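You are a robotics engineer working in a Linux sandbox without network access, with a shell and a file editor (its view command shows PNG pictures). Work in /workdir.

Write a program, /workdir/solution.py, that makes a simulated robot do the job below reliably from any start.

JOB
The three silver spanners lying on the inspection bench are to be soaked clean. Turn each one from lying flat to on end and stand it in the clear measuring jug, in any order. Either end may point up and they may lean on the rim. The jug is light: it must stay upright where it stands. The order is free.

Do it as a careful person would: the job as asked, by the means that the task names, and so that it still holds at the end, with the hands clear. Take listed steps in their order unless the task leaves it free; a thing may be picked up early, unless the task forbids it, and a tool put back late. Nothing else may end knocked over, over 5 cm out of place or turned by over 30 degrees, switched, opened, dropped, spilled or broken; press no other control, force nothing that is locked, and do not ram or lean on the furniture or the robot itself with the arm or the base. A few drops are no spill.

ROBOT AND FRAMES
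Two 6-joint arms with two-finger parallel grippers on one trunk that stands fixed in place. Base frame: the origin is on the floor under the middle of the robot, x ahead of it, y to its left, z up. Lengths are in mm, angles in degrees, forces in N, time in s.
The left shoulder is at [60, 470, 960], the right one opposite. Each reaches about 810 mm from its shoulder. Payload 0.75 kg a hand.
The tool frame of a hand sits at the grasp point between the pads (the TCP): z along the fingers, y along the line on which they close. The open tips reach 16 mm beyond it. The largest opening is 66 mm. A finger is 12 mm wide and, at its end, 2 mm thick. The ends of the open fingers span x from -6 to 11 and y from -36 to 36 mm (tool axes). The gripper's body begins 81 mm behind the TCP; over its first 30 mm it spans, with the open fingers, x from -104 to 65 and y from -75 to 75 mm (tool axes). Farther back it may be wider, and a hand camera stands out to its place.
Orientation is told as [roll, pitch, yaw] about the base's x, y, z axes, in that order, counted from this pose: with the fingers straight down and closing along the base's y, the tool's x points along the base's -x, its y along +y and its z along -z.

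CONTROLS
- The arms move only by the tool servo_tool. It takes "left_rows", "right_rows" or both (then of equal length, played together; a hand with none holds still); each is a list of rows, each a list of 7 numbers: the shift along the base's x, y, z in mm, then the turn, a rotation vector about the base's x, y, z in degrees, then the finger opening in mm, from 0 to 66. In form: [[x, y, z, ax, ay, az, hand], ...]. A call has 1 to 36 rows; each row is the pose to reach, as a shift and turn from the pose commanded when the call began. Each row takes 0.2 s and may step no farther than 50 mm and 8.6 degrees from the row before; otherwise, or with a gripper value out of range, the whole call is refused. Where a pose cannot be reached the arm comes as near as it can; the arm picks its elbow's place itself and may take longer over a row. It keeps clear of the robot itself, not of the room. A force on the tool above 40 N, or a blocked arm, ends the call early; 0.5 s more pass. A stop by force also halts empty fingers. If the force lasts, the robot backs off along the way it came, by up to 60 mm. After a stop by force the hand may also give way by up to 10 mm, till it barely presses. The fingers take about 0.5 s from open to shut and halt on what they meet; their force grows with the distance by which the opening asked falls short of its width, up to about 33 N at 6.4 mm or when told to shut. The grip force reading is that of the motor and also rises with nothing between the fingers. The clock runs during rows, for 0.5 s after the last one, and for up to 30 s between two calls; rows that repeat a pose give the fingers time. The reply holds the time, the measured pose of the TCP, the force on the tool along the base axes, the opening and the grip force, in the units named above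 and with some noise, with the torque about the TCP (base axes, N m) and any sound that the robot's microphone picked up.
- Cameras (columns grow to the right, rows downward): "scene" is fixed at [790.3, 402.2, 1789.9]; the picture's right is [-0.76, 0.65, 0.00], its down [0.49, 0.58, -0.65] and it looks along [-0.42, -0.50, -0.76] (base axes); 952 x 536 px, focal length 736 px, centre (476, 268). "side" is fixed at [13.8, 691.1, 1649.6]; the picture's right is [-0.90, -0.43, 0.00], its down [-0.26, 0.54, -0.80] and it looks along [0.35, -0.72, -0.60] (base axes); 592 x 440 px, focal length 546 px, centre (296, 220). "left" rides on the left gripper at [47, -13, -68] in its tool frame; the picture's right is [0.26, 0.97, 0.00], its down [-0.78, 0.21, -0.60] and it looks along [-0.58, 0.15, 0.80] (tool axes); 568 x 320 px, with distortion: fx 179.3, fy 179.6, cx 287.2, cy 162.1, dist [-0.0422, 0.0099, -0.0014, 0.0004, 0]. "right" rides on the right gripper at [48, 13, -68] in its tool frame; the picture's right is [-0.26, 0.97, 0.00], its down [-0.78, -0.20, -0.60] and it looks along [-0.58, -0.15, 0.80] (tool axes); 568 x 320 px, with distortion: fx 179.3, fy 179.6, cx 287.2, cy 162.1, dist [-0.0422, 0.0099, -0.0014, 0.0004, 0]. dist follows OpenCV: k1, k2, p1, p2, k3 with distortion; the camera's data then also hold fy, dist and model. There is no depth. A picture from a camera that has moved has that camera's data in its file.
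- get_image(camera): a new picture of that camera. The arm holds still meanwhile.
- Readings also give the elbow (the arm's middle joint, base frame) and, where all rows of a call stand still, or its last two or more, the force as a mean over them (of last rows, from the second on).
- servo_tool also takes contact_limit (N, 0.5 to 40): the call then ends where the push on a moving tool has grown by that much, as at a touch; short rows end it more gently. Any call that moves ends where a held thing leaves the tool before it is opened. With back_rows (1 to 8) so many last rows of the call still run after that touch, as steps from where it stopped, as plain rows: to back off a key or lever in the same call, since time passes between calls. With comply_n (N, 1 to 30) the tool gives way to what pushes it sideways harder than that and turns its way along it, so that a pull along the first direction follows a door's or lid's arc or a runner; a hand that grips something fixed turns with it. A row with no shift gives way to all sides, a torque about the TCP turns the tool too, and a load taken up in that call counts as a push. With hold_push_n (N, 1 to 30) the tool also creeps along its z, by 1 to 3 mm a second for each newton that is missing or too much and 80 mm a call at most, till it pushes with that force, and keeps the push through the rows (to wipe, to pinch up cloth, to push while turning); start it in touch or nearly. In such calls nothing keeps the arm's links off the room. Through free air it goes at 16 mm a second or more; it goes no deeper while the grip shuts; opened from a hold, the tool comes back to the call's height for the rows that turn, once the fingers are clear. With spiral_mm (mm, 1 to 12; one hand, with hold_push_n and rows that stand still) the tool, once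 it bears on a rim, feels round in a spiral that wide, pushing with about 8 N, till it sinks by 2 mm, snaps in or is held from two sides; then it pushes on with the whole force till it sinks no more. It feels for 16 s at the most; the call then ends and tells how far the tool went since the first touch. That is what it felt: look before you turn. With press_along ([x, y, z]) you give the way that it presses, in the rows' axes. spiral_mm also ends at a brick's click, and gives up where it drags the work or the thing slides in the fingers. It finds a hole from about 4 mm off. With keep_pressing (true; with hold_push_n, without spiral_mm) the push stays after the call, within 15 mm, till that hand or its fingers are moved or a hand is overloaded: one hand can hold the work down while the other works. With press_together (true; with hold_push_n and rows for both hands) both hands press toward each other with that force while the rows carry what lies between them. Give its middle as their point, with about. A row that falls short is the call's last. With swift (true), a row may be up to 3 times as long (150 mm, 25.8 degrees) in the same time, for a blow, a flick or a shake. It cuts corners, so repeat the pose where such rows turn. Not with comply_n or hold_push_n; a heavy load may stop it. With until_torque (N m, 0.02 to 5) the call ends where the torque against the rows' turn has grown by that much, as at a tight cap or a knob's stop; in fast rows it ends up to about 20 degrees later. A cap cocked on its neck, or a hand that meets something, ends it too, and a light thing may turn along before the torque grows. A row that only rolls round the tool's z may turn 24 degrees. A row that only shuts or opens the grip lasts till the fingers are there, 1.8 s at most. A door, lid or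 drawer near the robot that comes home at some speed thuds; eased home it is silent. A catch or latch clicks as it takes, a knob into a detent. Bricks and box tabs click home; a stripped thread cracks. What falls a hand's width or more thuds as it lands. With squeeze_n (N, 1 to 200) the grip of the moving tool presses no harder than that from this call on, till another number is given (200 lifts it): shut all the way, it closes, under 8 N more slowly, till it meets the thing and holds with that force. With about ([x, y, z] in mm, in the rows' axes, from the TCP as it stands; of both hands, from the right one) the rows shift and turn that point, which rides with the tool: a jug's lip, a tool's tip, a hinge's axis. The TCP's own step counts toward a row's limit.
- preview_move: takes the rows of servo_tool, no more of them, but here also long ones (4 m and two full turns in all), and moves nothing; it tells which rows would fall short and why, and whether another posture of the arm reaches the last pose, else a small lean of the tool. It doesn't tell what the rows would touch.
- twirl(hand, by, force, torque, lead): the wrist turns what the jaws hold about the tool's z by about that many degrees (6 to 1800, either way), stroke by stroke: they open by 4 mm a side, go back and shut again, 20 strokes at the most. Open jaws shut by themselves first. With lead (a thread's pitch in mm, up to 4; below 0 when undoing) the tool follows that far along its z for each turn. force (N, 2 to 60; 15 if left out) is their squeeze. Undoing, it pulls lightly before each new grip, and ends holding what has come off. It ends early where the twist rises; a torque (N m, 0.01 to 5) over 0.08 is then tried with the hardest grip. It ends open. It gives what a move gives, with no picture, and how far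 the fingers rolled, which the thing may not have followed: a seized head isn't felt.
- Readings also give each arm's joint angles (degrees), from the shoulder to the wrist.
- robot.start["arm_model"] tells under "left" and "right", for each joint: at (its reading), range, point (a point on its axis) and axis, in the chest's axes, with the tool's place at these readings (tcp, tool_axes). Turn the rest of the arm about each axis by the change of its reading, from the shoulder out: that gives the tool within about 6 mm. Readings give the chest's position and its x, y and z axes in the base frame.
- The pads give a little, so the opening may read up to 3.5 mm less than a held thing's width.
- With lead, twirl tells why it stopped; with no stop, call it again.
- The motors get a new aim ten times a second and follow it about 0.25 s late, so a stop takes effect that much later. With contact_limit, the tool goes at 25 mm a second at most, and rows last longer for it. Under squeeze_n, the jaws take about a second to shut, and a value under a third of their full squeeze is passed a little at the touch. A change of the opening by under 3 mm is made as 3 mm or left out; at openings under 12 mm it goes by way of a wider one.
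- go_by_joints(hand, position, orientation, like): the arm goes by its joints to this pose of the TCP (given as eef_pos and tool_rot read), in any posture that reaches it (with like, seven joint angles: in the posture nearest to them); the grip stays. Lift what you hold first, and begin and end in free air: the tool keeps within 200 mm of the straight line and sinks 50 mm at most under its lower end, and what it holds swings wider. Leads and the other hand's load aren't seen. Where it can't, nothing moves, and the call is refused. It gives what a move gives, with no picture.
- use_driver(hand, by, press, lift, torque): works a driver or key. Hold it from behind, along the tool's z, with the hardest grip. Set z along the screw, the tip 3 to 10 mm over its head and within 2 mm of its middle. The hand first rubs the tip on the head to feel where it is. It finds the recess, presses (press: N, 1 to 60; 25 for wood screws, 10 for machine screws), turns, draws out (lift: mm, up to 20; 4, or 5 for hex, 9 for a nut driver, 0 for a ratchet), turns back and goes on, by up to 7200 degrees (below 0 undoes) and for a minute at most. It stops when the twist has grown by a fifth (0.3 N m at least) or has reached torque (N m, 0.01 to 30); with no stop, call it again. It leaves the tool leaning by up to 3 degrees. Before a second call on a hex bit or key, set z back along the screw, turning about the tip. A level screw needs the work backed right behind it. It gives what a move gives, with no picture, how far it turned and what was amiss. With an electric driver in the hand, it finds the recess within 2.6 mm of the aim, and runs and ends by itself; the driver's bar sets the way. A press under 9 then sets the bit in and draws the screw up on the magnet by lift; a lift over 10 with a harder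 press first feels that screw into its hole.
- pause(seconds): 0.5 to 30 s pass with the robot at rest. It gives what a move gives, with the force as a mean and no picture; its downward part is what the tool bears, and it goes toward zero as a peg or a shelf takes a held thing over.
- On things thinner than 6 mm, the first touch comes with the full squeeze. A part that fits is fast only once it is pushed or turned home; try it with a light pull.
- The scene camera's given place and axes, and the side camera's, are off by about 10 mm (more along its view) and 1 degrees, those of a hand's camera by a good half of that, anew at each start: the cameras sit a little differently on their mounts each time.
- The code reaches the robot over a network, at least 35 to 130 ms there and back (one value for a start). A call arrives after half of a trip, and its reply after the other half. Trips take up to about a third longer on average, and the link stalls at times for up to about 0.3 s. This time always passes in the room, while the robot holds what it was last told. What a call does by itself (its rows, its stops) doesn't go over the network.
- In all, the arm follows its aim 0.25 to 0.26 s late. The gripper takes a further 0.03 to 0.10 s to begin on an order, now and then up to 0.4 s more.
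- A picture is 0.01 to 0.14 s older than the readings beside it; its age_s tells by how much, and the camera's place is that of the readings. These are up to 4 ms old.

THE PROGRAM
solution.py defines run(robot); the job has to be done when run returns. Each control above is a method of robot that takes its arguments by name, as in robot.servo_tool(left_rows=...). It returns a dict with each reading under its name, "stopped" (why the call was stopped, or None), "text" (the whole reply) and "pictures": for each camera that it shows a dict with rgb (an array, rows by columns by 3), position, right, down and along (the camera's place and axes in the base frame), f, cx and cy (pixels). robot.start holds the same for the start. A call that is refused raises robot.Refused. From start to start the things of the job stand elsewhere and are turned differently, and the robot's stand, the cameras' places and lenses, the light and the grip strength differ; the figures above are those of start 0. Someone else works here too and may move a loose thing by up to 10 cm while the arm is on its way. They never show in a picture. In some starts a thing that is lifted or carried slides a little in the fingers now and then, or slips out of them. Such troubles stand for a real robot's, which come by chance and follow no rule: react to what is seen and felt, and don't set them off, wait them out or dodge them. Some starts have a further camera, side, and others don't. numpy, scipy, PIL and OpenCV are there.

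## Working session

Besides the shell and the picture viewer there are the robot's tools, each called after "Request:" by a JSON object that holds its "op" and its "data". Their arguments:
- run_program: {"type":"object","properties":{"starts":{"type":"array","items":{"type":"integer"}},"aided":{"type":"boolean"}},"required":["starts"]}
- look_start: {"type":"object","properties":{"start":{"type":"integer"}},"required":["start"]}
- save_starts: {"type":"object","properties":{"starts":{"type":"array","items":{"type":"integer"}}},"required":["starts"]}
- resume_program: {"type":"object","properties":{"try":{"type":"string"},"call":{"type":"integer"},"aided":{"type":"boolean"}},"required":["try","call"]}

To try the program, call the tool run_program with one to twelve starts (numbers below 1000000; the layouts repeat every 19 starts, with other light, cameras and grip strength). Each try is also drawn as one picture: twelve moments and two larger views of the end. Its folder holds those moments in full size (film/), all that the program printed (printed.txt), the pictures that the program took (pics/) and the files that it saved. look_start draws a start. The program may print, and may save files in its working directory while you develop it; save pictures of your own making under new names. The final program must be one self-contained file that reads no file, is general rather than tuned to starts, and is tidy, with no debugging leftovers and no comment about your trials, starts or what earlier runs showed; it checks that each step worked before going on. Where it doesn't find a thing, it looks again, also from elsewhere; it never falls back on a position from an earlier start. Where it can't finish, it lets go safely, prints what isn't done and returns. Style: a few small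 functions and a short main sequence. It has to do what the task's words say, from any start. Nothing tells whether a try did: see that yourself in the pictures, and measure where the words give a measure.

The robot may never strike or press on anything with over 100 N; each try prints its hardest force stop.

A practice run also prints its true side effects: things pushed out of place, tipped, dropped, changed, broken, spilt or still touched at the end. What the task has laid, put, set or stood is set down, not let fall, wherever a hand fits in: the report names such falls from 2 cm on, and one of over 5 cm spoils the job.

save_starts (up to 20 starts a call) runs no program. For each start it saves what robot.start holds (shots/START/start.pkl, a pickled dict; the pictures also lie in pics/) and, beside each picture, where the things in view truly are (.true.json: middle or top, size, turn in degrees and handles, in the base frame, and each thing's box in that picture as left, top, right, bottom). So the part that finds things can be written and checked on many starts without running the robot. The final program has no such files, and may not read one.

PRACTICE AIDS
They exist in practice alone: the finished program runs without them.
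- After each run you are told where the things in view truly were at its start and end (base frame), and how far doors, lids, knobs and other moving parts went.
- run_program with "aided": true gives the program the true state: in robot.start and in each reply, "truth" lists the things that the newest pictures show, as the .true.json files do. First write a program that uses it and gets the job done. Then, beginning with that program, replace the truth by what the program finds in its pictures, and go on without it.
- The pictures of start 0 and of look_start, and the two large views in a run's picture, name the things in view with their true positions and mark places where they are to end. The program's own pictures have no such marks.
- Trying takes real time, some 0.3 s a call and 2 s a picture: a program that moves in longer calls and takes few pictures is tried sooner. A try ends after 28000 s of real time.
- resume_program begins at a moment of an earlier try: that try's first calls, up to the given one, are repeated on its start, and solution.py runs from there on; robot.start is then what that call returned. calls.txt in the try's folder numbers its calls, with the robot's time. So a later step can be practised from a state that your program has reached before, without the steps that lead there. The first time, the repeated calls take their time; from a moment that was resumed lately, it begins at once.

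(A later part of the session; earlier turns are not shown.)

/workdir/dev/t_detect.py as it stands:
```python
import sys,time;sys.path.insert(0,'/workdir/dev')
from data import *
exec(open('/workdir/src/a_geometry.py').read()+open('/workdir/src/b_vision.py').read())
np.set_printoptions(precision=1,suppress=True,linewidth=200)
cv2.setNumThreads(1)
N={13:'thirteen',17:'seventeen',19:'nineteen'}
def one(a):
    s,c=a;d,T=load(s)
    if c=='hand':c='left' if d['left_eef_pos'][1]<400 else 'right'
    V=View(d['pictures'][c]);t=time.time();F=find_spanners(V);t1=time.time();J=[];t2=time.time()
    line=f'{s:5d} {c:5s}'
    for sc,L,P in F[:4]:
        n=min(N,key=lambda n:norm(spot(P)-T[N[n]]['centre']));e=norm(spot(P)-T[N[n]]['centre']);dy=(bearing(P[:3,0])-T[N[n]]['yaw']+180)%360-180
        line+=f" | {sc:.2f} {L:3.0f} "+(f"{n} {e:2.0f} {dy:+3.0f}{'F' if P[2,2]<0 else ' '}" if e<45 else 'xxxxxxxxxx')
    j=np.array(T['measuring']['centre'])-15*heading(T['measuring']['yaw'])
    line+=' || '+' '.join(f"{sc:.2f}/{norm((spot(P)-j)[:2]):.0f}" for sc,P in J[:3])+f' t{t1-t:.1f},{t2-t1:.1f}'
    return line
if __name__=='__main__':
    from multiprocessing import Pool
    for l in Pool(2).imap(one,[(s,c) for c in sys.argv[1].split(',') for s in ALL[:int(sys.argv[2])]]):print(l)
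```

```bash
cd /workdir; ls . src dev runs; cat src/a_geometry.py src/b_vision.py
```

```text
.:
dev
pics
runs
shots
solution.py
src
start0
summ.py

dev:
base.py
cal.py
calib.pkl
data.py
e1.py
e2.py
e3.py
e4.py
e5.py
e6.py
e7.py
shapes.py
shapes2.py
t_detect.py
t_finger.py
t_plan.py
t_press.py
view.py
vis.py

runs:
004_start0
005_start0
006_start0
006_start3
006_start9
007_start1
007_start12
007_start9
008_start1
008_start11
008_start12
008_start9
009_start9
010_start12
010_start9
011_start12
011_start9

src:
a_geometry.py
b_vision.py
c_plan.py
"""Stands three spanners on end in a measuring jug.

Lengths are in mm and angles in degrees; poses are 4 x 4 matrices in the base frame.
A spanner's x points to its open end, the jug's x to its handle and the press's y to its back.
"""
from itertools import combinations, product

import cv2
import numpy as np
from numpy.linalg import inv, norm
from scipy.spatial.transform import Rotation

BENCH = 860.0
WORK_AREA = np.array([[150, -600], [800, 600]])
LENGTHS = {13: 175.0, 17: 202.0, 19: 216.0}
JUG_HEIGHT, JUG_FLOOR, JUG_FOOT, JUG_RIM = 145.0, 4.0, 50.0, 59.0
JUG_HANDLE = [(58, 0, 131), (88, 0, 130), (96, 0, 118), (92, 0, 35)]
PRESS_BODY = [((-55, -125, 0), (55, 100, 22)), ((-30, 10, 22), (30, 80, 170)), ((-30, -100, 170), (30, 80, 240))]
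PRESS_ROOM = [((-60, -135, 0), (60, 135, 22)), ((-50, -110, 0), (50, 110, 330)), ((-70, -45, 0), (70, 45, 455))]
JUG_SPOUT_AND_HANDLE = [((-71, -10, 132), (-60, 10, 145)), ((60, -7, 30), (103, 7, 138))]

SHOULDERS = {"left": np.array([60.0, 470, 960]), "right": np.array([60.0, -470, 960])}
LINK, WRIST_TO_TCP = 303.0, 200.0
HAND_BODY = [((-15, -75, -108), (19, 75, -81)), ((-25, -25, -200), (25, 25, -81)),
             ((44, -24, -87), (65, 24, -67)), ((-106, -21, -142), (-58, 21, -102))]
FINGERTIP = (4, 0, 16)
OPEN = 48.0
# Where the spanners stand, seen from the shoulder: the foot's place (ahead, left) and the bearing of the rest on the rim.
SLOTS = [(-2, 16, 45), (-8, -16, -45), (-30, 0, 0)]


# ---------------------------------------------------------------- geometry

def vec(x=0, y=0, z=0):
    return np.stack(np.broadcast_arrays(x, y, z), -1).astype(float)


def heading(angle):
    return vec(np.cos(np.radians(angle)), np.sin(np.radians(angle)))


def bearing(v):
    return np.degrees(np.arctan2(v[..., 1], v[..., 0]))


def unit(v):
    return v / norm(v, axis=-1, keepdims=True)


def frame(shift=(0, 0, 0), turn=(0, 0, 0)):
    """Poses from shifts and rotation vectors."""
    shift, turn = np.broadcast_arrays(np.asarray(shift, float), np.radians(turn))
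    pose = np.zeros(shift.shape[:-1] + (4, 4))
    pose[..., :3, :3] = Rotation.from_rotvec(turn.reshape(-1, 3).copy()).as_matrix().reshape(shift.shape + (3,))
    pose[..., :3, 3], pose[..., 3, 3] = shift, 1
    return pose


def spot(pose):
    return pose[..., :3, 3]


def turn_between(first, second):
    return Rotation.from_matrix(second[:3, :3] @ first[:3, :3].T).as_rotvec(degrees=True)


def raised(pose, height):
    return frame(vec(z=height)) @ pose


def levelled(pose, height):
    """The pose laid flat at a height over the bench, with the same side up."""
    return frame((*pose[:2, 3], BENCH + height), vec(z=bearing(pose[:3, 0]))) @ frame(turn=vec(180 * (pose[2, 2] < 0)))


def about(point, turn):
    return frame(point, turn) @ frame(-point)


def place(pose, points):
    return points @ np.swapaxes(pose[..., :3, :3], -1, -2) + pose[..., None, :3, 3]


def grid(*axes):
    return np.stack(np.meshgrid(*axes, indexing="ij"), -1).reshape(-1, len(axes))


def fill(boxes, step):
    """Points throughout boxes that are given by their lowest and highest corners."""
    return np.concatenate([grid(*(np.linspace(a, b, int((b - a) / step) + 2) for a, b in zip(*box))) for box in boxes])


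def search(score, spread, rounds, count=300):
    """Narrows a random cloud of parameters down on the best score(parameters, round)."""
    rng = np.random.default_rng(0)
    cloud = rng.normal(size=(count * 6, len(spread)))
    for stage in rounds:
        value = score(cloud * spread, stage)
        best = cloud[np.argsort(-value)[:count // 10]]
        a, b, c = best[rng.integers(len(best), size=(3, count))]
        cloud = np.r_[best, a + (b - c) * rng.uniform(0.1, 0.7, (count, 1)) + rng.normal(size=a.shape) * 0.02 * stage]
    return best[0] * spread, value.max()


# ---------------------------------------------------------------- seeing

def strokes(points, step):
    """Cuts a polyline into short pieces of equal length."""
    points = np.asarray(points, float)
    run = np.r_[0, np.cumsum(norm(np.diff(points, axis=0), axis=1))]
    cuts = np.linspace(0, run[-1], max(2, round(run[-1] / step) + 1))
    line = np.stack([np.interp(cuts, run, column) for column in points.T], 1)
    return np.stack([line[:-1], line[1:]], 1)


def arc(centre, radius, first=0, last=360):
    return centre + radius * heading(np.linspace(first, last, 60))


def spanner_outline(size):
    """The edges of shank, ring and fork, each running with the metal on its left."""
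    half, ring, head = LENGTHS[size] / 2, 0.7 * size + 1.4, 1.14 * size
    along = np.linspace(2 * ring - half, half - 1.85 * head, 8)
    width = size * np.array([0.48, 0.48, 0.49, 0.5, 0.52, 0.55, 0.61, 0.76])
    shank = [strokes(vec(along, -side * width)[::side], 7) for side in (1, -1)]
    slot = size * vec([0.9, -0.2, -0.35, -0.2, 0.9], [-0.5, -0.5, 0, 0.5, 0.5])
    fork = np.r_[arc((0, 0, 0), head, -130, -35), slot, arc((0, 0, 0), head, 35, 130)]
    return [np.concatenate(shank), strokes(arc((ring - half, 0, 0), ring, 40, 320), 4),
            strokes(place(frame((half - 0.95 * head, 0.1 * size, 0), (0, 0, 15)), fork), 4)]


def jug_outline(eye):
    """Rim, foot and flanks of the jug as seen from a point in its own frame."""
    slant = (JUG_FOOT + (JUG_RIM - JUG_FOOT) * eye[2] / JUG_HEIGHT) / norm(eye[:2])
    sides = heading(bearing(eye) + np.degrees(np.arccos(min(slant, 0.95))) * np.array([1, -1]))
    flanks = [strokes([side * JUG_FOOT, side * JUG_RIM + vec(z=JUG_HEIGHT)], 7) for side in sides]
    return [strokes(arc((0, 0, JUG_HEIGHT), JUG_RIM), 7), strokes(arc((0, 0, 2), JUG_FOOT), 7), np.concatenate(flanks)]


class View:
    """A picture with its camera, ready for matching outlines against its edges."""

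    def __init__(self, picture):
        self.lens, self.rgb, self.blurred = picture, np.uint8(picture["rgb"]), {}
        self.focal = np.array([picture["f"], picture.get("fy", picture["f"])])
        self.centre = np.array([picture["cx"], picture["cy"]]) - 0.5
        self.dist = np.array(picture.get("dist", np.zeros(5)), float)
        self.pose = frame(picture["position"])
        self.pose[:3, :3] = np.c_[picture["right"], picture["down"], picture["along"]]
        self.grey = cv2.GaussianBlur(self.rgb.astype(np.float32).mean(2), (0, 0), 0.6)
        red, green, blue = cv2.split(cv2.GaussianBlur(self.rgb.astype(np.float32), (0, 0), 0.9))
        self.green = (2 * green - red - blue) / (red + green + blue + 60)
        self.colour = np.dstack([np.log(self.grey + 8) / 0.2, self.green / 0.012])
        gx, gy = cv2.Scharr(self.grey, -1, 1, 0) / 32, cv2.Scharr(self.grey, -1, 0, 1) / 32
        power = gx * gx + gy * gy
        self.edges = np.dstack([gy * gy - gx * gx, -2 * gx * gy]) / (power + 8 * np.percentile(power, 30) + 0.3)[..., None]

    def project(self, poses, points):
        """Columns and rows of the points at each pose."""
        x, y, z = np.moveaxis(np.float32(inv(self.pose) @ poses)[..., :3, :] @ np.float32(np.c_[points, np.ones(len(points))].T), -2, 0)
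        x, y = np.where(z > 5, x, 1e3) / np.maximum(z, 5), y / np.maximum(z, 5)
        k1, k2, p1, p2, _, fx, fy, cx, cy = np.float32([*self.dist, *self.focal, *self.centre])
        r = np.minimum(x * x + y * y, 6)
        bulge = 1 + k1 * r + k2 * r * r + 2 * p1 * y + 2 * p2 * x
        return cx + fx * (x * bulge + p2 * r), cy + fy * (y * bulge + p1 * r)

    def on_bench(self, pixels):
        """Where the pixels lie if they show something as high as a lying spanner."""
        flat = cv2.undistortPoints((pixels.reshape(-1, 1, 2) - self.centre) / self.focal, np.eye(3), self.dist)
        rays = vec(*flat[:, 0].T, 1) @ self.pose[:3, :3].T
        return spot(self.pose) + rays * (BENCH + 6 - self.pose[2, 3]) / np.minimum(rays[:, 2:], -0.01)

    def contrast(self, poses, parts):
        """For each pose and part: how well steel inside the outline stands out from an even, greener ground."""
        pieces = np.concatenate(parts)
        inward = unit(np.cross(vec(z=1), pieces[:, 1] - pieces[:, 0]))
        inside, outside = (cv2.remap(self.colour, *self.project(poses, pieces.mean(1) + step * inward), cv2.INTER_LINEAR)
                           for step in (2.5, -6))
        ground = np.median(outside[:, ::5], axis=1, keepdims=True)
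        inside, outside = inside - ground, outside - ground
        steel = np.clip(0.6 - np.mean(np.tanh(inside[..., 1]), 1, keepdims=True), 0, 1)
        fit = np.exp(-outside[..., 0] ** 2 - outside[..., 1] ** 2) - np.exp(-inside[..., 0] ** 2 - inside[..., 1] ** 2)
        return by_part(fit, parts) * steel

    def match(self, poses, parts, blur):
        """For each pose and part: how well the picture's edges run along the outline."""
        if blur not in self.blurred:
            self.blurred[blur] = cv2.GaussianBlur(self.edges, (0, 0), blur) - 0.7 * cv2.GaussianBlur(self.edges, (0, 0), 3 * blur)
        u, v = self.project(poses, np.concatenate(parts).swapaxes(0, 1).reshape(-1, 3))
        (u, next_u), (v, next_v) = np.hsplit(u, 2), np.hsplit(v, 2)
        du, dv = next_u - u, next_v - v
        seen = cv2.remap(self.blurred[blur], u + du / 2, v + dv / 2, cv2.INTER_LINEAR)
        return by_part((seen[..., 0] * (du * du - dv * dv) + seen[..., 1] * 2 * du * dv) / (du * du + dv * dv + 1e-6), parts)


def by_part(fit, parts):
    return np.stack([piece.mean(1) for piece in np.hsplit(fit, np.cumsum([len(part) for part in parts])[:-1])], 1)


def all_parts(fits):
    """A score that is high only if every part of an outline is seen."""
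    return (fits.mean(1) + fits.min(1)) / 2


def best_apart(poses, score, count, gap):
    """The best of many poses, no two of them nearer than the gap."""
    value = np.concatenate([score(batch) for batch in np.array_split(poses, len(poses) // 4000 + 1)])
    for _ in range(count):
        if value.max() > 0:
            best = poses[value.argmax()]
            value[norm(spot(poses) - spot(best), axis=1) < gap] = 0
            yield best


def find_spanners(view):
    """Things that look like lying spanners, as (score, length, pose), the best first."""
    outline = spanner_outline(17)

    def varied(pose, along, across, yaw, length):
        varied = pose @ frame(vec(along, across), vec(z=yaw))
        varied[..., :3, :3] *= length[:, None, None] / LENGTHS[17]
        return varied

    def likeness(poses, blur):
        return all_parts(view.contrast(poses, outline) + view.match(poses, outline, blur))

    lines = cv2.createLineSegmentDetector().detect(np.uint8(view.grey))[0]
    ends = view.on_bench(np.zeros(4) if lines is None else lines).reshape(-1, 2, 3)
    seeds = [frame((a + b) / 2, vec(z=bearing(b - a))) for a, b in ends
             if 40 < norm(b - a) < 220 and np.all((a[:2] > WORK_AREA[0]) & (a[:2] < WORK_AREA[1]))]
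    if not seeds:
        return []
    seeds = varied(np.array(seeds)[:, None], *grid(np.arange(-49, 50, 7), (-7, 0, 7), (0, 180), (175, 195, 215)).T)
    found = []
    for seed in best_apart(seeds.reshape(-1, 4, 4), lambda poses: view.contrast(poses, outline).mean(1), 8, 30):
        length, start = norm(seed[:3, 0]) * LENGTHS[17], frame(spot(seed), vec(z=bearing(seed[:3, 0])))
        for side in start @ frame(turn=[(0, 0, 0), (180, 0, 0), (0, 180, 0), (0, 0, 180)]):
            x, score = search(lambda x, blur: likeness(varied(side, *(x + (0, 0, 0, length)).T), blur), (6, 2, 2, 12), (2, 2, 1, 1, 1), 100)
            if score > 0.6 and 155 < length + x[3] < 250:
                found.append((score, length + x[3], side @ frame(vec(*x[:2]), vec(z=x[2]))))
    found.sort(key=lambda item: -item[0])
    return [item for i, item in enumerate(found) if not any(overlap(item[2], other[2]) for other in found[:i])]


def overlap(first, second):
    """Whether two poses are those of one and the same spanner."""
    between = inv(first) @ second
    return abs(between[0, 3]) < 150 and abs(between[1, 3]) < 20 and abs(between[0, 0]) > 0.97


def find_jug(view, area=WORK_AREA):
    """The place within the area that looks most like the jug, as (score, pose)."""
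    places = grid(*(np.arange(a, b, 4) for a, b in area.T), [BENCH])
    to_eye = spot(view.pose) - places
    outline = jug_outline(vec(np.median(norm(to_eye[:, :2], axis=1)), 0, to_eye[0, 2]))
    seeds = best_apart(frame(places, vec(z=bearing(to_eye))), lambda poses: all_parts(view.match(poses, outline, 2)), 8, 20)
    return best_of(fit_jug(view, seed, 10, 1.5) for seed in seeds)


def fit_jug(view, jug, shift, tilt):
    middle = frame(vec(z=100))
    outline = [part - spot(middle) for part in jug_outline(spot(inv(jug) @ view.pose))]
    score, pose = fit(view, jug @ middle, outline, (shift, shift, shift, tilt, tilt, 0), (4, 3, 3, 2, 2, 1.5, 1.5, 1, 1, 1))
    return score, pose @ inv(middle)


def turn_to_handle(view, jug):
    poses = jug @ frame(turn=vec(z=np.arange(0, 360, 2)))
    bar = [strokes(np.add(JUG_HANDLE, shift), 7) for shift in ((5, 5, 5), (-5, -5, -5), (5, -5, 5), (-5, 5, -5))]
    return poses[view.match(poses, bar, 1.5).mean(1).argmax()]


def fit_spanner(view, size, pose, pivot, spread):
    """Refines a spanner's pose; the turns are about the point at `pivot` along it."""
    outline = [part - vec(pivot) for part in spanner_outline(size)]
    score, pose = fit(view, pose @ frame(vec(pivot)), outline, spread, (4, 3, 3, 2, 2, 1.5, 1.5, 1.5))
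    return score, pose @ frame(vec(-pivot))


def fit(view, pose, outline, spread, blurs, count=300):
    """Shifts and turns an outline near a pose till it lies on the picture's edges; gives (score, pose)."""
    def score(x, blur):
        doubt = np.sum((x / np.maximum(spread, 1e-9)) ** 2, 1)
        return all_parts(view.match(pose @ frame(x[:, :3], x[:, 3:]), outline, blur)) - 0.002 / blur * doubt

    x, value = search(score, spread, blurs, count)
    return value, pose @ frame(x[:3], x[3:])


def find_press(views):
    """The pose of the green press, which towers over everything else near the spanners, or None."""
    votes = [np.float32(np.where(view.green > 0.11, 1, -0.7 * (view.grey > 70)))[::4, ::4].copy() for view in views]
    body, corners = fill(PRESS_BODY, 60), fill(PRESS_BODY, 1000)

    def on_green(poses):
        return sum(cv2.remap(vote, *np.divide(view.project(poses, body), 4), cv2.INTER_LINEAR).mean(1) for view, vote in zip(views, votes))

    def covered(poses, _):
        total = np.zeros(len(poses))
        for view, vote in zip(views, votes):
            for i, boxes in enumerate(np.int32(np.dstack(view.project(poses, corners)) / 4 + 0.5).reshape(len(poses), -1, 8, 2)):
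                mask = np.zeros(vote.shape, np.uint8)
                for box in boxes[abs(boxes).max((1, 2)) < 500]:
                    cv2.fillConvexPoly(mask, cv2.convexHull(box), 1)
                total[i] += vote[mask > 0].sum() / (np.sum(vote > 0) + 300)
        return total

    x, y, yaw = grid(*(np.arange(a, b, 25) for a, b in WORK_AREA.T), np.arange(0, 360, 45)).T
    for seed in best_apart(frame(vec(x, y, BENCH), vec(z=yaw)), on_green, 1, 0):
        x, _ = search(lambda x, _: covered(seed @ frame(x * (1, 1, 0), x * (0, 0, 1)), _), (60, 60, 150), (2, 2, 1, 1, 1, 1), 700)
        return seed @ frame(x * (1, 1, 0), x * (0, 0, 1))


def find_mount(view, tool, opening):
    """Where the hand camera truly sits on the tool, from where it sees the fingertips; gives (score, pose)."""
    edges = [vec([12, 7, -3, -13], side * (opening / 2 + np.array([5.5, 0, 0, 1.2])), [-4, 16, 16, -24]) for side in (1, -1)]
    outline = [strokes(edge[i:i + 2], 2) for edge in edges for i in range(3)]
    shifts = grid(np.arange(-21, 22, 1.5), np.arange(-21, 22, 1.5), np.arange(-39, 40, 2)) @ view.pose[:3, :3].T
    seeds = best_apart(frame(shifts) @ tool, lambda poses: all_parts(view.match(poses, outline, 2)), 4, 5)
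    score, fingers = best_of(fit(view, seed, outline, (2, 2, 2, 0.4, 0.4, 0.4), (1.5, 1, 1, 1, 1), 100) for seed in [tool, *seeds])
    return score, inv(fingers) @ view.pose


def best_of(results):
    return max(results, key=lambda result: result[0], default=(0, None))
```

```bash
cd /workdir; cat src/c_plan.py; cat dev/t_plan.py; cat dev/data.py dev/view.py
```

```text
# ---------------------------------------------------------------- planning

def euler(order, *angles):
    return Rotation.from_euler(order, np.stack(angles, -1), degrees=True)


def elbow_bend(reach):
    return np.degrees(np.arccos(np.minimum(reach / (2 * LINK), 1)))


def posture(hand, tool):
    """The wrist's distance, bearing and angle from the vertical, seen from the shoulder, and its three joint angles."""
    wrist = spot(tool) - WRIST_TO_TCP * tool[..., :3, 2] - SHOULDERS[hand]
    reach, pan, slope = norm(wrist, axis=-1), bearing(wrist), np.degrees(np.arccos(unit(wrist)[..., 2]))
    turn = euler("ZY", pan, slope + elbow_bend(reach)).inv() * Rotation.from_matrix(tool[..., :3, :3])
    return np.concatenate([vec(reach, pan, slope), turn.as_euler("ZYZ", degrees=True)], -1)


def tool_at(hand, postures):
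    reach, pan, slope, *joints = postures.T
    turn = euler("ZY", pan, slope + elbow_bend(reach)) * euler("ZYZ", *joints)
    wrist = SHOULDERS[hand] + euler("ZY", pan, slope).apply(vec(z=reach))
    return frame(wrist, turn.as_rotvec(degrees=True)) @ frame(vec(z=WRIST_TO_TCP))


def lifted(hand, tool, height):
    """The tool raised as by the shoulder alone, which keeps it in reach."""
    out = (spot(tool) - SHOULDERS[hand]) * (1, 1, 0)
    return raised(about(spot(tool), np.degrees(np.cross(out, vec(z=height)) / np.sum(out ** 2, -1, keepdims=True))) @ tool, height)


def excess(value, limit, step):
    return (np.maximum(value - limit, 0) / step) ** 2


def strain(hand, tools):
    """A cost that grows near full stretch, joint limits and a straight wrist."""
    reach, _, slope, roll, bend, twist = posture(hand, tools).T
    return (excess(reach, 540, 15) + excess(reach, 580, 4) + excess(230, reach, 15) + excess(slope - elbow_bend(reach), 72, 3)
            + excess(abs(roll), 145, 8) + excess(abs(twist), 150, 8) + excess(20, bend, 4) + excess(bend, 112, 4))


def hand_points(opening):
    fingers = [((low, -opening / 2 - thick, back), (high, opening / 2 + thick, front)) for low, high, thick, back, front in
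               ((-4, 9, 3, 0, 16), (-12, 17, 11, -25, -8), (-22, 25, 28, -81, -40))]
    return fill(fingers + HAND_BODY, 16)


def spanner_boxes(size):
    half, ring, head, shank = LENGTHS[size] / 2, 0.7 * size + 1.4, 1.14 * size, 0.55 * size
    return [((-half, -ring, -5), (2 * ring - half, ring, 5)), ((-half, -shank, -3), (half, shank, 3)),
            ((half - 1.8 * head, -head, -4), (half, head, 4))]


class World:
    """What is known of the bench. Standing spanners are kept by their shift from the jug."""

    def __init__(self):
        self.jug = self.press = self.fan = None
        self.lying, self.standing, self.vacated = {}, {}, []

    def left_to_do(self):
        return [size for size in LENGTHS if size not in self.standing]

    def room(self, points, but=None):
        """The distance from each point to the nearest thing other than the given spanner."""
        things = [(pose, spanner_boxes(size)) for size, pose in self.lying.items() if size != but]
        things += [(frame(spot(self.jug)) @ pose, spanner_boxes(size)) for size, pose in self.standing.items()]
        things += [(self.jug, JUG_SPOUT_AND_HANDLE)] + [(self.press, PRESS_ROOM)] * (self.press is not None)
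        x, y, z = np.moveaxis(points - spot(self.jug), -1, 0)
        room = np.hypot(np.hypot(x, y) - np.interp(z, (0, JUG_HEIGHT), (JUG_FOOT, JUG_RIM)), np.maximum(z - JUG_HEIGHT, 0)) - 1
        for pose, boxes in things:
            local = np.float32(np.moveaxis(place(inv(pose), points), -1, 0)).copy()
            for box in boxes:
                room = np.minimum(room, np.sqrt(sum((axis - np.clip(axis, a, b)) ** 2 for axis, a, b in zip(local, *box))))
        return room

    def cost(self, hand, tools, opening, but=None):
        """How awkward each tool pose is for the arm, and how near it brings hand and forearm to things."""
        points = hand_points(opening)
        wanted = np.clip(0.3 * (22 - points[:, 2]), 0, 24)
        reach, pan, slope = posture(hand, tools).T[:3]
        elbow = SHOULDERS[hand] + euler("ZY", pan, slope - elbow_bend(reach)).apply(vec(z=LINK))
        forearm = np.linspace(elbow, spot(tools @ frame(vec(z=-WRIST_TO_TCP))), 12, axis=1)
        return (strain(hand, tools) + excess(wanted, self.room(place(tools, points), but), 4).max(1)
                + excess(60, self.room(forearm).min(1), 10))


def grip_pose(end, offset, lean, skew=0):
    """The tool in the frame of a lying spanner; it leans toward the end that will point up (0: fork, 180: ring)."""
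    return (frame(turn=vec(z=end)) @ frame(vec(offset, 0, -6), vec(z=skew)) @ frame(turn=vec(y=lean))
            @ frame(turn=vec(180)) @ frame(-vec(*FINGERTIP)))


def face_up(spanner):
    return frame(spot(spanner), vec(z=bearing(spanner[:3, 0])))


def stand_poses(size, grip, foot, top, facing):
    """Spanners with the lower end at foot, the shank through top and the side that is away from the hand toward facing."""
    up = unit(top - foot)
    x = up * np.sign(grip[0, 0])
    y = unit(np.cross(heading(facing) * np.sign(grip[2, 2]), x))
    poses = frame(foot + up * LENGTHS[size] / 2)
    poses[..., :3, :3] = np.stack([x, y, np.cross(x, y)], -1)
    return poses


def way_in(size, grip, foot, rest, facing):
    """The spanner's poses, as shifts from the jug: upright over the rim, half way down, nearly there, and standing."""
    entry = foot * 0.5 - 8 * heading(facing)
    return [stand_poses(size, grip, low + vec(z=height), low + (rest - foot) * lean + vec(z=height + JUG_HEIGHT - JUG_FLOOR), facing)
            for low, height, lean in ((entry, 175, 0), (entry, 85, 0.5), (foot, 28, 0.8), (foot, JUG_FLOOR + 2, 1))]


def plan_stand(world, hand, size, grip, now=None):
    """The best way to stand a spanner that is held with this grip, as (cost, way in)."""
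    fan = bearing(spot(world.jug) - SHOULDERS[hand]) if world.fan is None else world.fan
    slot, spread = np.r_[SLOTS[len(world.standing)], 0, 0], np.array([9, 9, 18, 22, 5])
    body = fill(spanner_boxes(size), 12)

    def way(x):
        ahead, left, rest, twist, gap = (slot + x).T
        radius = JUG_RIM - 9 - 10 * abs(heading(twist)[..., 1]) - abs(gap)
        foot = ahead[..., None] * heading(fan) + left[..., None] * heading(fan + 90)
        return way_in(size, grip, foot, radius[..., None] * heading(fan + rest), fan + rest + twist)

    def score(x, _):
        entry, half, low, final = (frame(spot(world.jug)) @ poses for poses in way(x))
        cost = 0.4 * np.sum((x / spread) ** 2, 1) + np.max([strain(hand, poses @ grip) for poses in (entry, half, final)], 0)
        if now is not None:
            cost += excess(abs(posture(hand, final @ grip)[:, 3] - posture(hand, now)[3]), 80, 10)
        good = np.argsort(cost)[:120]
        tight = [world.room(place(poses[good], body), size).min(1) for poses in (half, low, final)]
        cost[good] += (world.cost(hand, final[good] @ grip, size + 14, size) - strain(hand, final[good] @ grip)
                       + excess(9, tight[0], 5) + excess(9, tight[1], 5) + excess(4, tight[2], 2) - 1e6)
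        return -cost - 1e6

    x, value = search(score, spread, (3, 2, 1, 1), 120)
    return -value, way(x)


def plan_pick(world, busy):
    """The next move, as (hand, size, grip, goal). With a goal, the spanner is first to be laid there, where it is easier to take."""
    options = []
    for hand, (rank, size) in product(SHOULDERS, enumerate(sorted(world.lying))):
        extra, length, spanner = 2 * rank + 3 * (hand != busy), LENGTHS[size], face_up(world.lying[size])
        end, offset, lean = np.r_[grid([0], [0.18], np.arange(-4, 30, 8)), grid([180], [0.22, 0.29], np.arange(-4, 30, 8))].T
        grips = grip_pose(end, offset * length, lean)
        drags = grip_pose(*(kinds := grid([0, 180], [0, 0.15 * length, 0.22 * length], [0, 20, 38], [0, -12, 12, -24, 24])).T)
        drag_costs = world.cost(hand, spanner @ drags, OPEN, size) + (kinds[:, 2] / 50) ** 2 + (kinds[:, 3] / 25) ** 2
        for goal in [None] + world.vacated:
            costs = extra + world.cost(hand, (spanner if goal is None else goal) @ grips, OPEN, size) + ((lean - 4) / 20) ** 2
            if goal is not None:
                costs += 2 + drag_costs.min() + excess(12, world.room(place(goal, fill(spanner_boxes(size), 12)), size).min(), 1)
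            options += [(cost, hand, size, grip, goal, drags[drag_costs.argmin()]) for cost, grip in zip(costs, grips)]
    best, choice = np.inf, None
    for cost, hand, size, grip, goal, drag in sorted(options, key=lambda option: option[0]):
        if cost + 1.5 < best and (total := cost + plan_stand(world, hand, size, grip)[0]) < best:
            best, choice = total, (hand, size, grip if goal is None else drag, goal)
    return best, choice


from t_detect import *
exec(open('/workdir/src/c_plan.py').read())
def one(s):
    d,T=load(s);W=World();y=T['measuring']['yaw'];J=frame(T['measuring']['centre'],vec(z=y))
    W.jug=J@frame((-15,0,-72));W.press=J@frame((-155,360,-72));W.lying={n:levelled(frame(T[k]['centre'],vec(z=T[k]['yaw'])),6) for n,k in N.items()}
    busy=None;out=[f'start {s} {spot(W.jug)}']
    while W.lying:
        t=time.time();c,(h,n,G,goal)=plan_pick(W,busy);t=time.time()-t;busy=h;tool=W.lying[n]@G
        out.append(f"  {c:.1f} {h} {n} tip{place(G,np.array([FINGERTIP]))[0,0]:.0f} lean{np.degrees(np.arcsin(-G[2,0])):.0f} az{bearing(G[:3,0]):.0f} {'drag' if goal is not None else ''} q{posture(h,tool).round()} room{W.room(place(tool,fill(HAND_BODY,8)),n).min():.0f} t{t:.1f}")
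        if goal is not None:W.lying[n]=goal;continue
        c,way=plan_stand(W,h,n,G);P=frame(spot(W.jug))@way[-1]
        if W.fan is None:W.fan=bearing(spot(W.jug)-SHOULDERS[h])
        up=P[:3,0]*np.sign(P[2,0]);foot=frame(turn=vec(z=-W.fan))[:3,:3]@(spot(way[-1])-up*LENGTHS[n]/2)
        out[-1]+=f"\n        stand {c:.1f} foot{foot[:2].round()} lean{np.degrees(np.arccos(up[2])):.0f} az{bearing(up)-W.fan:.0f} tool{bearing((P@G)[:3,2])-W.fan:.0f} q{posture(h,P@G).round()} entry{posture(h,frame(spot(W.jug))@way[0]@G).round()} room{W.room(place(P@G,fill(HAND_BODY,8)),n).min():.0f}"
        W.standing[n]=way[-1];W.vacated.append(W.lying.pop(n))
    return '\n'.join(out)
if __name__=='__main__':
    from multiprocessing import Pool
    for l in Pool(2).imap(one,[0,1,2,4,6,7,10,16]):print(l)
import pickle,json,glob,numpy as np
def load(s):
    d=pickle.load(open(f'/workdir/shots/{s}/start.pkl','rb'));T={}
    for f in glob.glob(f'/workdir/shots/{s}/pics/*.true.json'):
        for t in json.load(open(f))['things']: T[t['name'].split()[0]]=t
    return d,T
ALL=list(range(20))+list(range(100,120))+list(range(5000,5020))
def proj(c,P):
    Q=(P-c['position'])@np.c_[c['right'],c['down'],c['along']]
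    x,y=Q[...,0]/Q[...,2],Q[...,1]/Q[...,2]
    if 'dist' in c:
        k1,k2,p1,p2,_=c['dist'];r=x*x+y*y;g=1+k1*r+k2*r*r
        x,y=x*g+2*p1*x*y+p2*(r+2*x*x),y*g+p1*(r+2*y*y)+2*p2*x*y
    return np.stack([c['cx']+c['f']*x,c['cy']+c.get('fy',c['f'])*y],-1)
import pickle,sys,numpy as np,cv2
def sheet(ims,cols,out,w=568,h=320):
    rows=-(-len(ims)//cols);W=np.zeros((rows*h,cols*w,3),np.uint8)
    for i,(im,t) in enumerate(ims):
        im=cv2.resize(np.ascontiguousarray(im),(w,h),interpolation=cv2.INTER_CUBIC) if im.shape[:2]!=(h,w) else im.copy()
        cv2.putText(im,t,(4,14),0,0.5,(255,255,0),1,cv2.LINE_AA);W[i//cols*h:i//cols*h+h,i%cols*w:i%cols*w+w]=im
    cv2.imwrite(out,W[...,::-1])
```

```bash
cd /workdir; cat dev/base.py dev/e7.py
```

```text
import numpy as np, pickle, time
from scipy.spatial.transform import Rotation as Rot
np.set_printoptions(precision=1,suppress=True,linewidth=200)
Z=np.array([0,0,1.])
R0=np.diag([-1.,1,-1])
def unit(v): return np.asarray(v,float)/np.linalg.norm(v)
def rv(v): return Rot.from_rotvec(v,degrees=True).as_matrix()
def lg(R): return Rot.from_matrix(R).as_rotvec(degrees=True)
LOG=[]
class Arm:
    def __init__(s,robot,hand):
        s.robot=robot;s.hand=hand;s.grip=66;s.take(robot.start);s.aim=(s.p,s.R)
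    def take(s,r):
        s.r=r;h=s.hand
        s.p=np.array(r[h+'_eef_pos']);s.R=Rot.from_euler('xyz',r[h+'_tool_rot'],degrees=True).as_matrix()@R0
        s.f=np.array(r[h+'_ft_force']);s.open=r[h+'_opening']
    def rows(s,rows,**k):
        s.take(s.robot.servo_tool(**{s.hand+'_rows':[[float(x) for x in r] for r in rows]},**k))
    def path(s,poses,grip=None,mm=25,deg=6,tag='',**k):
        if grip is not None:s.grip=grip
        out=[];p,R=s.aim
        for q,Q in poses:
            w=lg(Q@R.T);n=int(max(1,np.ceil(np.linalg.norm(q-p)/mm),np.ceil(np.linalg.norm(w)/deg)))
            out+=[(p+(q-p)*i/n,rv(w*i/n)@R) for i in range(1,n+1)];p,R=q,Q
        p0,Q0=s.aim
        for i in range(0,len(out),36):
            ch=out[i:i+36]
            s.rows([[*(q-p0),*lg(Q@Q0.T),s.grip] for q,Q in ch],**k);p0,Q0=ch[-1]
            if s.r['stopped']:break
        s.aim=(s.p,s.R) if s.r['stopped'] else (p,R)
        if tag or s.r['stopped']:s.show(tag,p,R)
    def settle(s,n=1,tag=''):
        for i in range(n):
            A=s.aim;s.aim=(s.p,s.R);s.path([A],tag=tag)
    def jaws(s,g,**k):
        s.grip=g;s.rows([[0,0,0,0,0,0,g]]*2,**k)
    def truth(s):
        t=s.r['truth'];t=t['things'] if isinstance(t,dict) else t
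        return {x['name'].split()[0]:x for x in t}
    def touch(s):
        for i in range(12):
            z=s.p[2];s.go(s.aim[0]-Z*5,s.aim[1])
            if z-s.p[2]<2 and i>0:break
        s.show('touch')
    def show(s,tag,p=None,R=None):
        print(f"{tag:8s} t={s.r['t']:.1f} p",s.p,*(('err',s.p-p,lg(s.R@R.T)) if p is not None else ()),'F',s.f,'op',s.open,s.r[s.hand+'_finger_force'],s.r['stopped'] or '')
    def go(s,p,R,**k): s.path([(np.array(p,float),R)],**k)
    def pic(s,cams,tag):
        T={}
        for c in cams:
            r=s.robot.get_image(camera=c)
            LOG.append(dict(tag=tag,cam=c,pic=r['pictures'][c],truth=r.get('truth'),p=s.p,R=s.R,open=s.open,q=s.r[s.hand+'_joint angles']))
            t=r['truth'];t=t['things'] if isinstance(t,dict) else t
            T.update({x['name'].split()[0]:x for x in t})
        pickle.dump(LOG,open('log.pkl','wb'))
        return T
def tshow(T):
    for k in ('nineteen','seventeen','thirteen','measuring'):
        if k in T and (k=='measuring' or T[k]['tilt']>3 or T[k]['centre'][2]>868): print('      ',k,{a:b for a,b in T[k].items() if a not in('name','size','box')})
SH={'left':np.array([60,470,960.]),'right':np.array([60,-470,960.])}
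def ik(hand,p,R):
    w=p-199.8*R[:,2]-SH[hand];d=np.linalg.norm(w);dd=min(d,605.8)
    az=np.arctan2(w[1],w[0]);m=np.arccos(w[2]/d)
    a=m-np.arccos((305.9**2+dd*dd-300**2)/(2*305.9*dd));b=m+np.arccos((300**2+dd*dd-305.9**2)/(600*dd))
    W=Rot.from_euler('ZY',[az,b]).as_matrix().T@R
    return np.r_[np.degrees([az,a,b]),Rot.from_matrix(W).as_euler('ZYZ',degrees=True)],d
def fk(hand,q):
    E=lambda s,a:Rot.from_euler(s,a,degrees=True).as_matrix()
    F=E('ZY',q[[0,2]]);R=F@E('ZYZ',q[3:])
    return SH[hand]+305.9*E('ZY',q[:2])[:,2]+300*F[:,2]+199.8*R[:,2],R
def jpath(hand,A,B,n=12):
    qa,qb=ik(hand,*A)[0],ik(hand,*B)[0]
    return [(A[0]+(B[0]-A[0])*t,fk(hand,qa+(qb-qa)*t)[1]) for t in np.linspace(0,1,n+1)[1:]]
import sys,builtins
OUT=open('out.txt','w')
def print(*a): builtins.print(*a,file=OUT,flush=True)
def run(robot):
    H='right'
    a=Arm(robot,H);a.show=lambda *x:None
    T=a.pic(['side','scene'],'start')
    home={k:np.array(T[k]['centre']) for k in('nineteen','seventeen','thirteen')}
    C=[(n,al,e) for n in home for al in(42,30) for e in(15,19,23,27,31)]
    a.path(jpath(H,a.aim,(home['thirteen']+[0,-80,170],rv([0,0,-90])@rv([0,40,0])@rv([180,0,0]))))
    for name,al,e in C:
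        T.update(a.truth());e=round(e*dict(n=1,s=.9,t=.7)[name[0]])
        S=T[name];c=np.array(S['handles'][0]);Q=rv([0,0,S['yaw']]);off=S['size'][0]/2-e
        line=f'{name[:5]} al{al:02d} e{e:02d}'
        if c[2]<850 or np.linalg.norm(c-home[name])>80:print('gone');continue
        R=Q@rv([0,al,0])@rv([180,0,0]);p=c+Q@[off,2,-5]-R@[7,0,16]
        a.path(jpath(H,a.aim,(p+Z*60,R),4)+[(p+Z*34,R)],grip=62);a.aim=(a.p,a.R);a.go(p+Z*12,R,mm=6)
        if e in(23,21,16):a.pic(['right'],'low')
        a.rows([[0,0,0,0,0,0,62]]*14+[[0,0,0,0,0,0,0]]*5,hold_push_n=3.5,press_along=[0,0,-1])
        def rep():
            S=a.truth().get(name)
            return f" | op {a.open} t{S['tilt']} z{a.p[2]-860:.1f}"+(' OUT' if a.r['stopped'] else '') if S else ' | ?'
        S=a.truth().get(name,S);line+=f" e={S['size'][0]/2-(a.p+a.R@[7,0,16]-S['centre'])@Q[:,0]:.0f} F{a.r['right_finger_force']} yaw{S['yaw']}"
        line+=rep();a.aim=(a.p,R);p=a.p;a.grip=0
        a.go(p+Z*150,R,mm=12);line+=rep()
        if e in(23,21,16):a.pic(['right'],'up')
        if a.open>3:
            Rn=rv([0,0,(-S['yaw'])%180-90])@R
            a.go(home[name]+Rn@R.T@(p-S['handles'][0])+Z*2,Rn,mm=12);line+=rep()
        a.jaws(62);a.go(a.aim[0]+Z*50,R);a.settle();print(line)
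```

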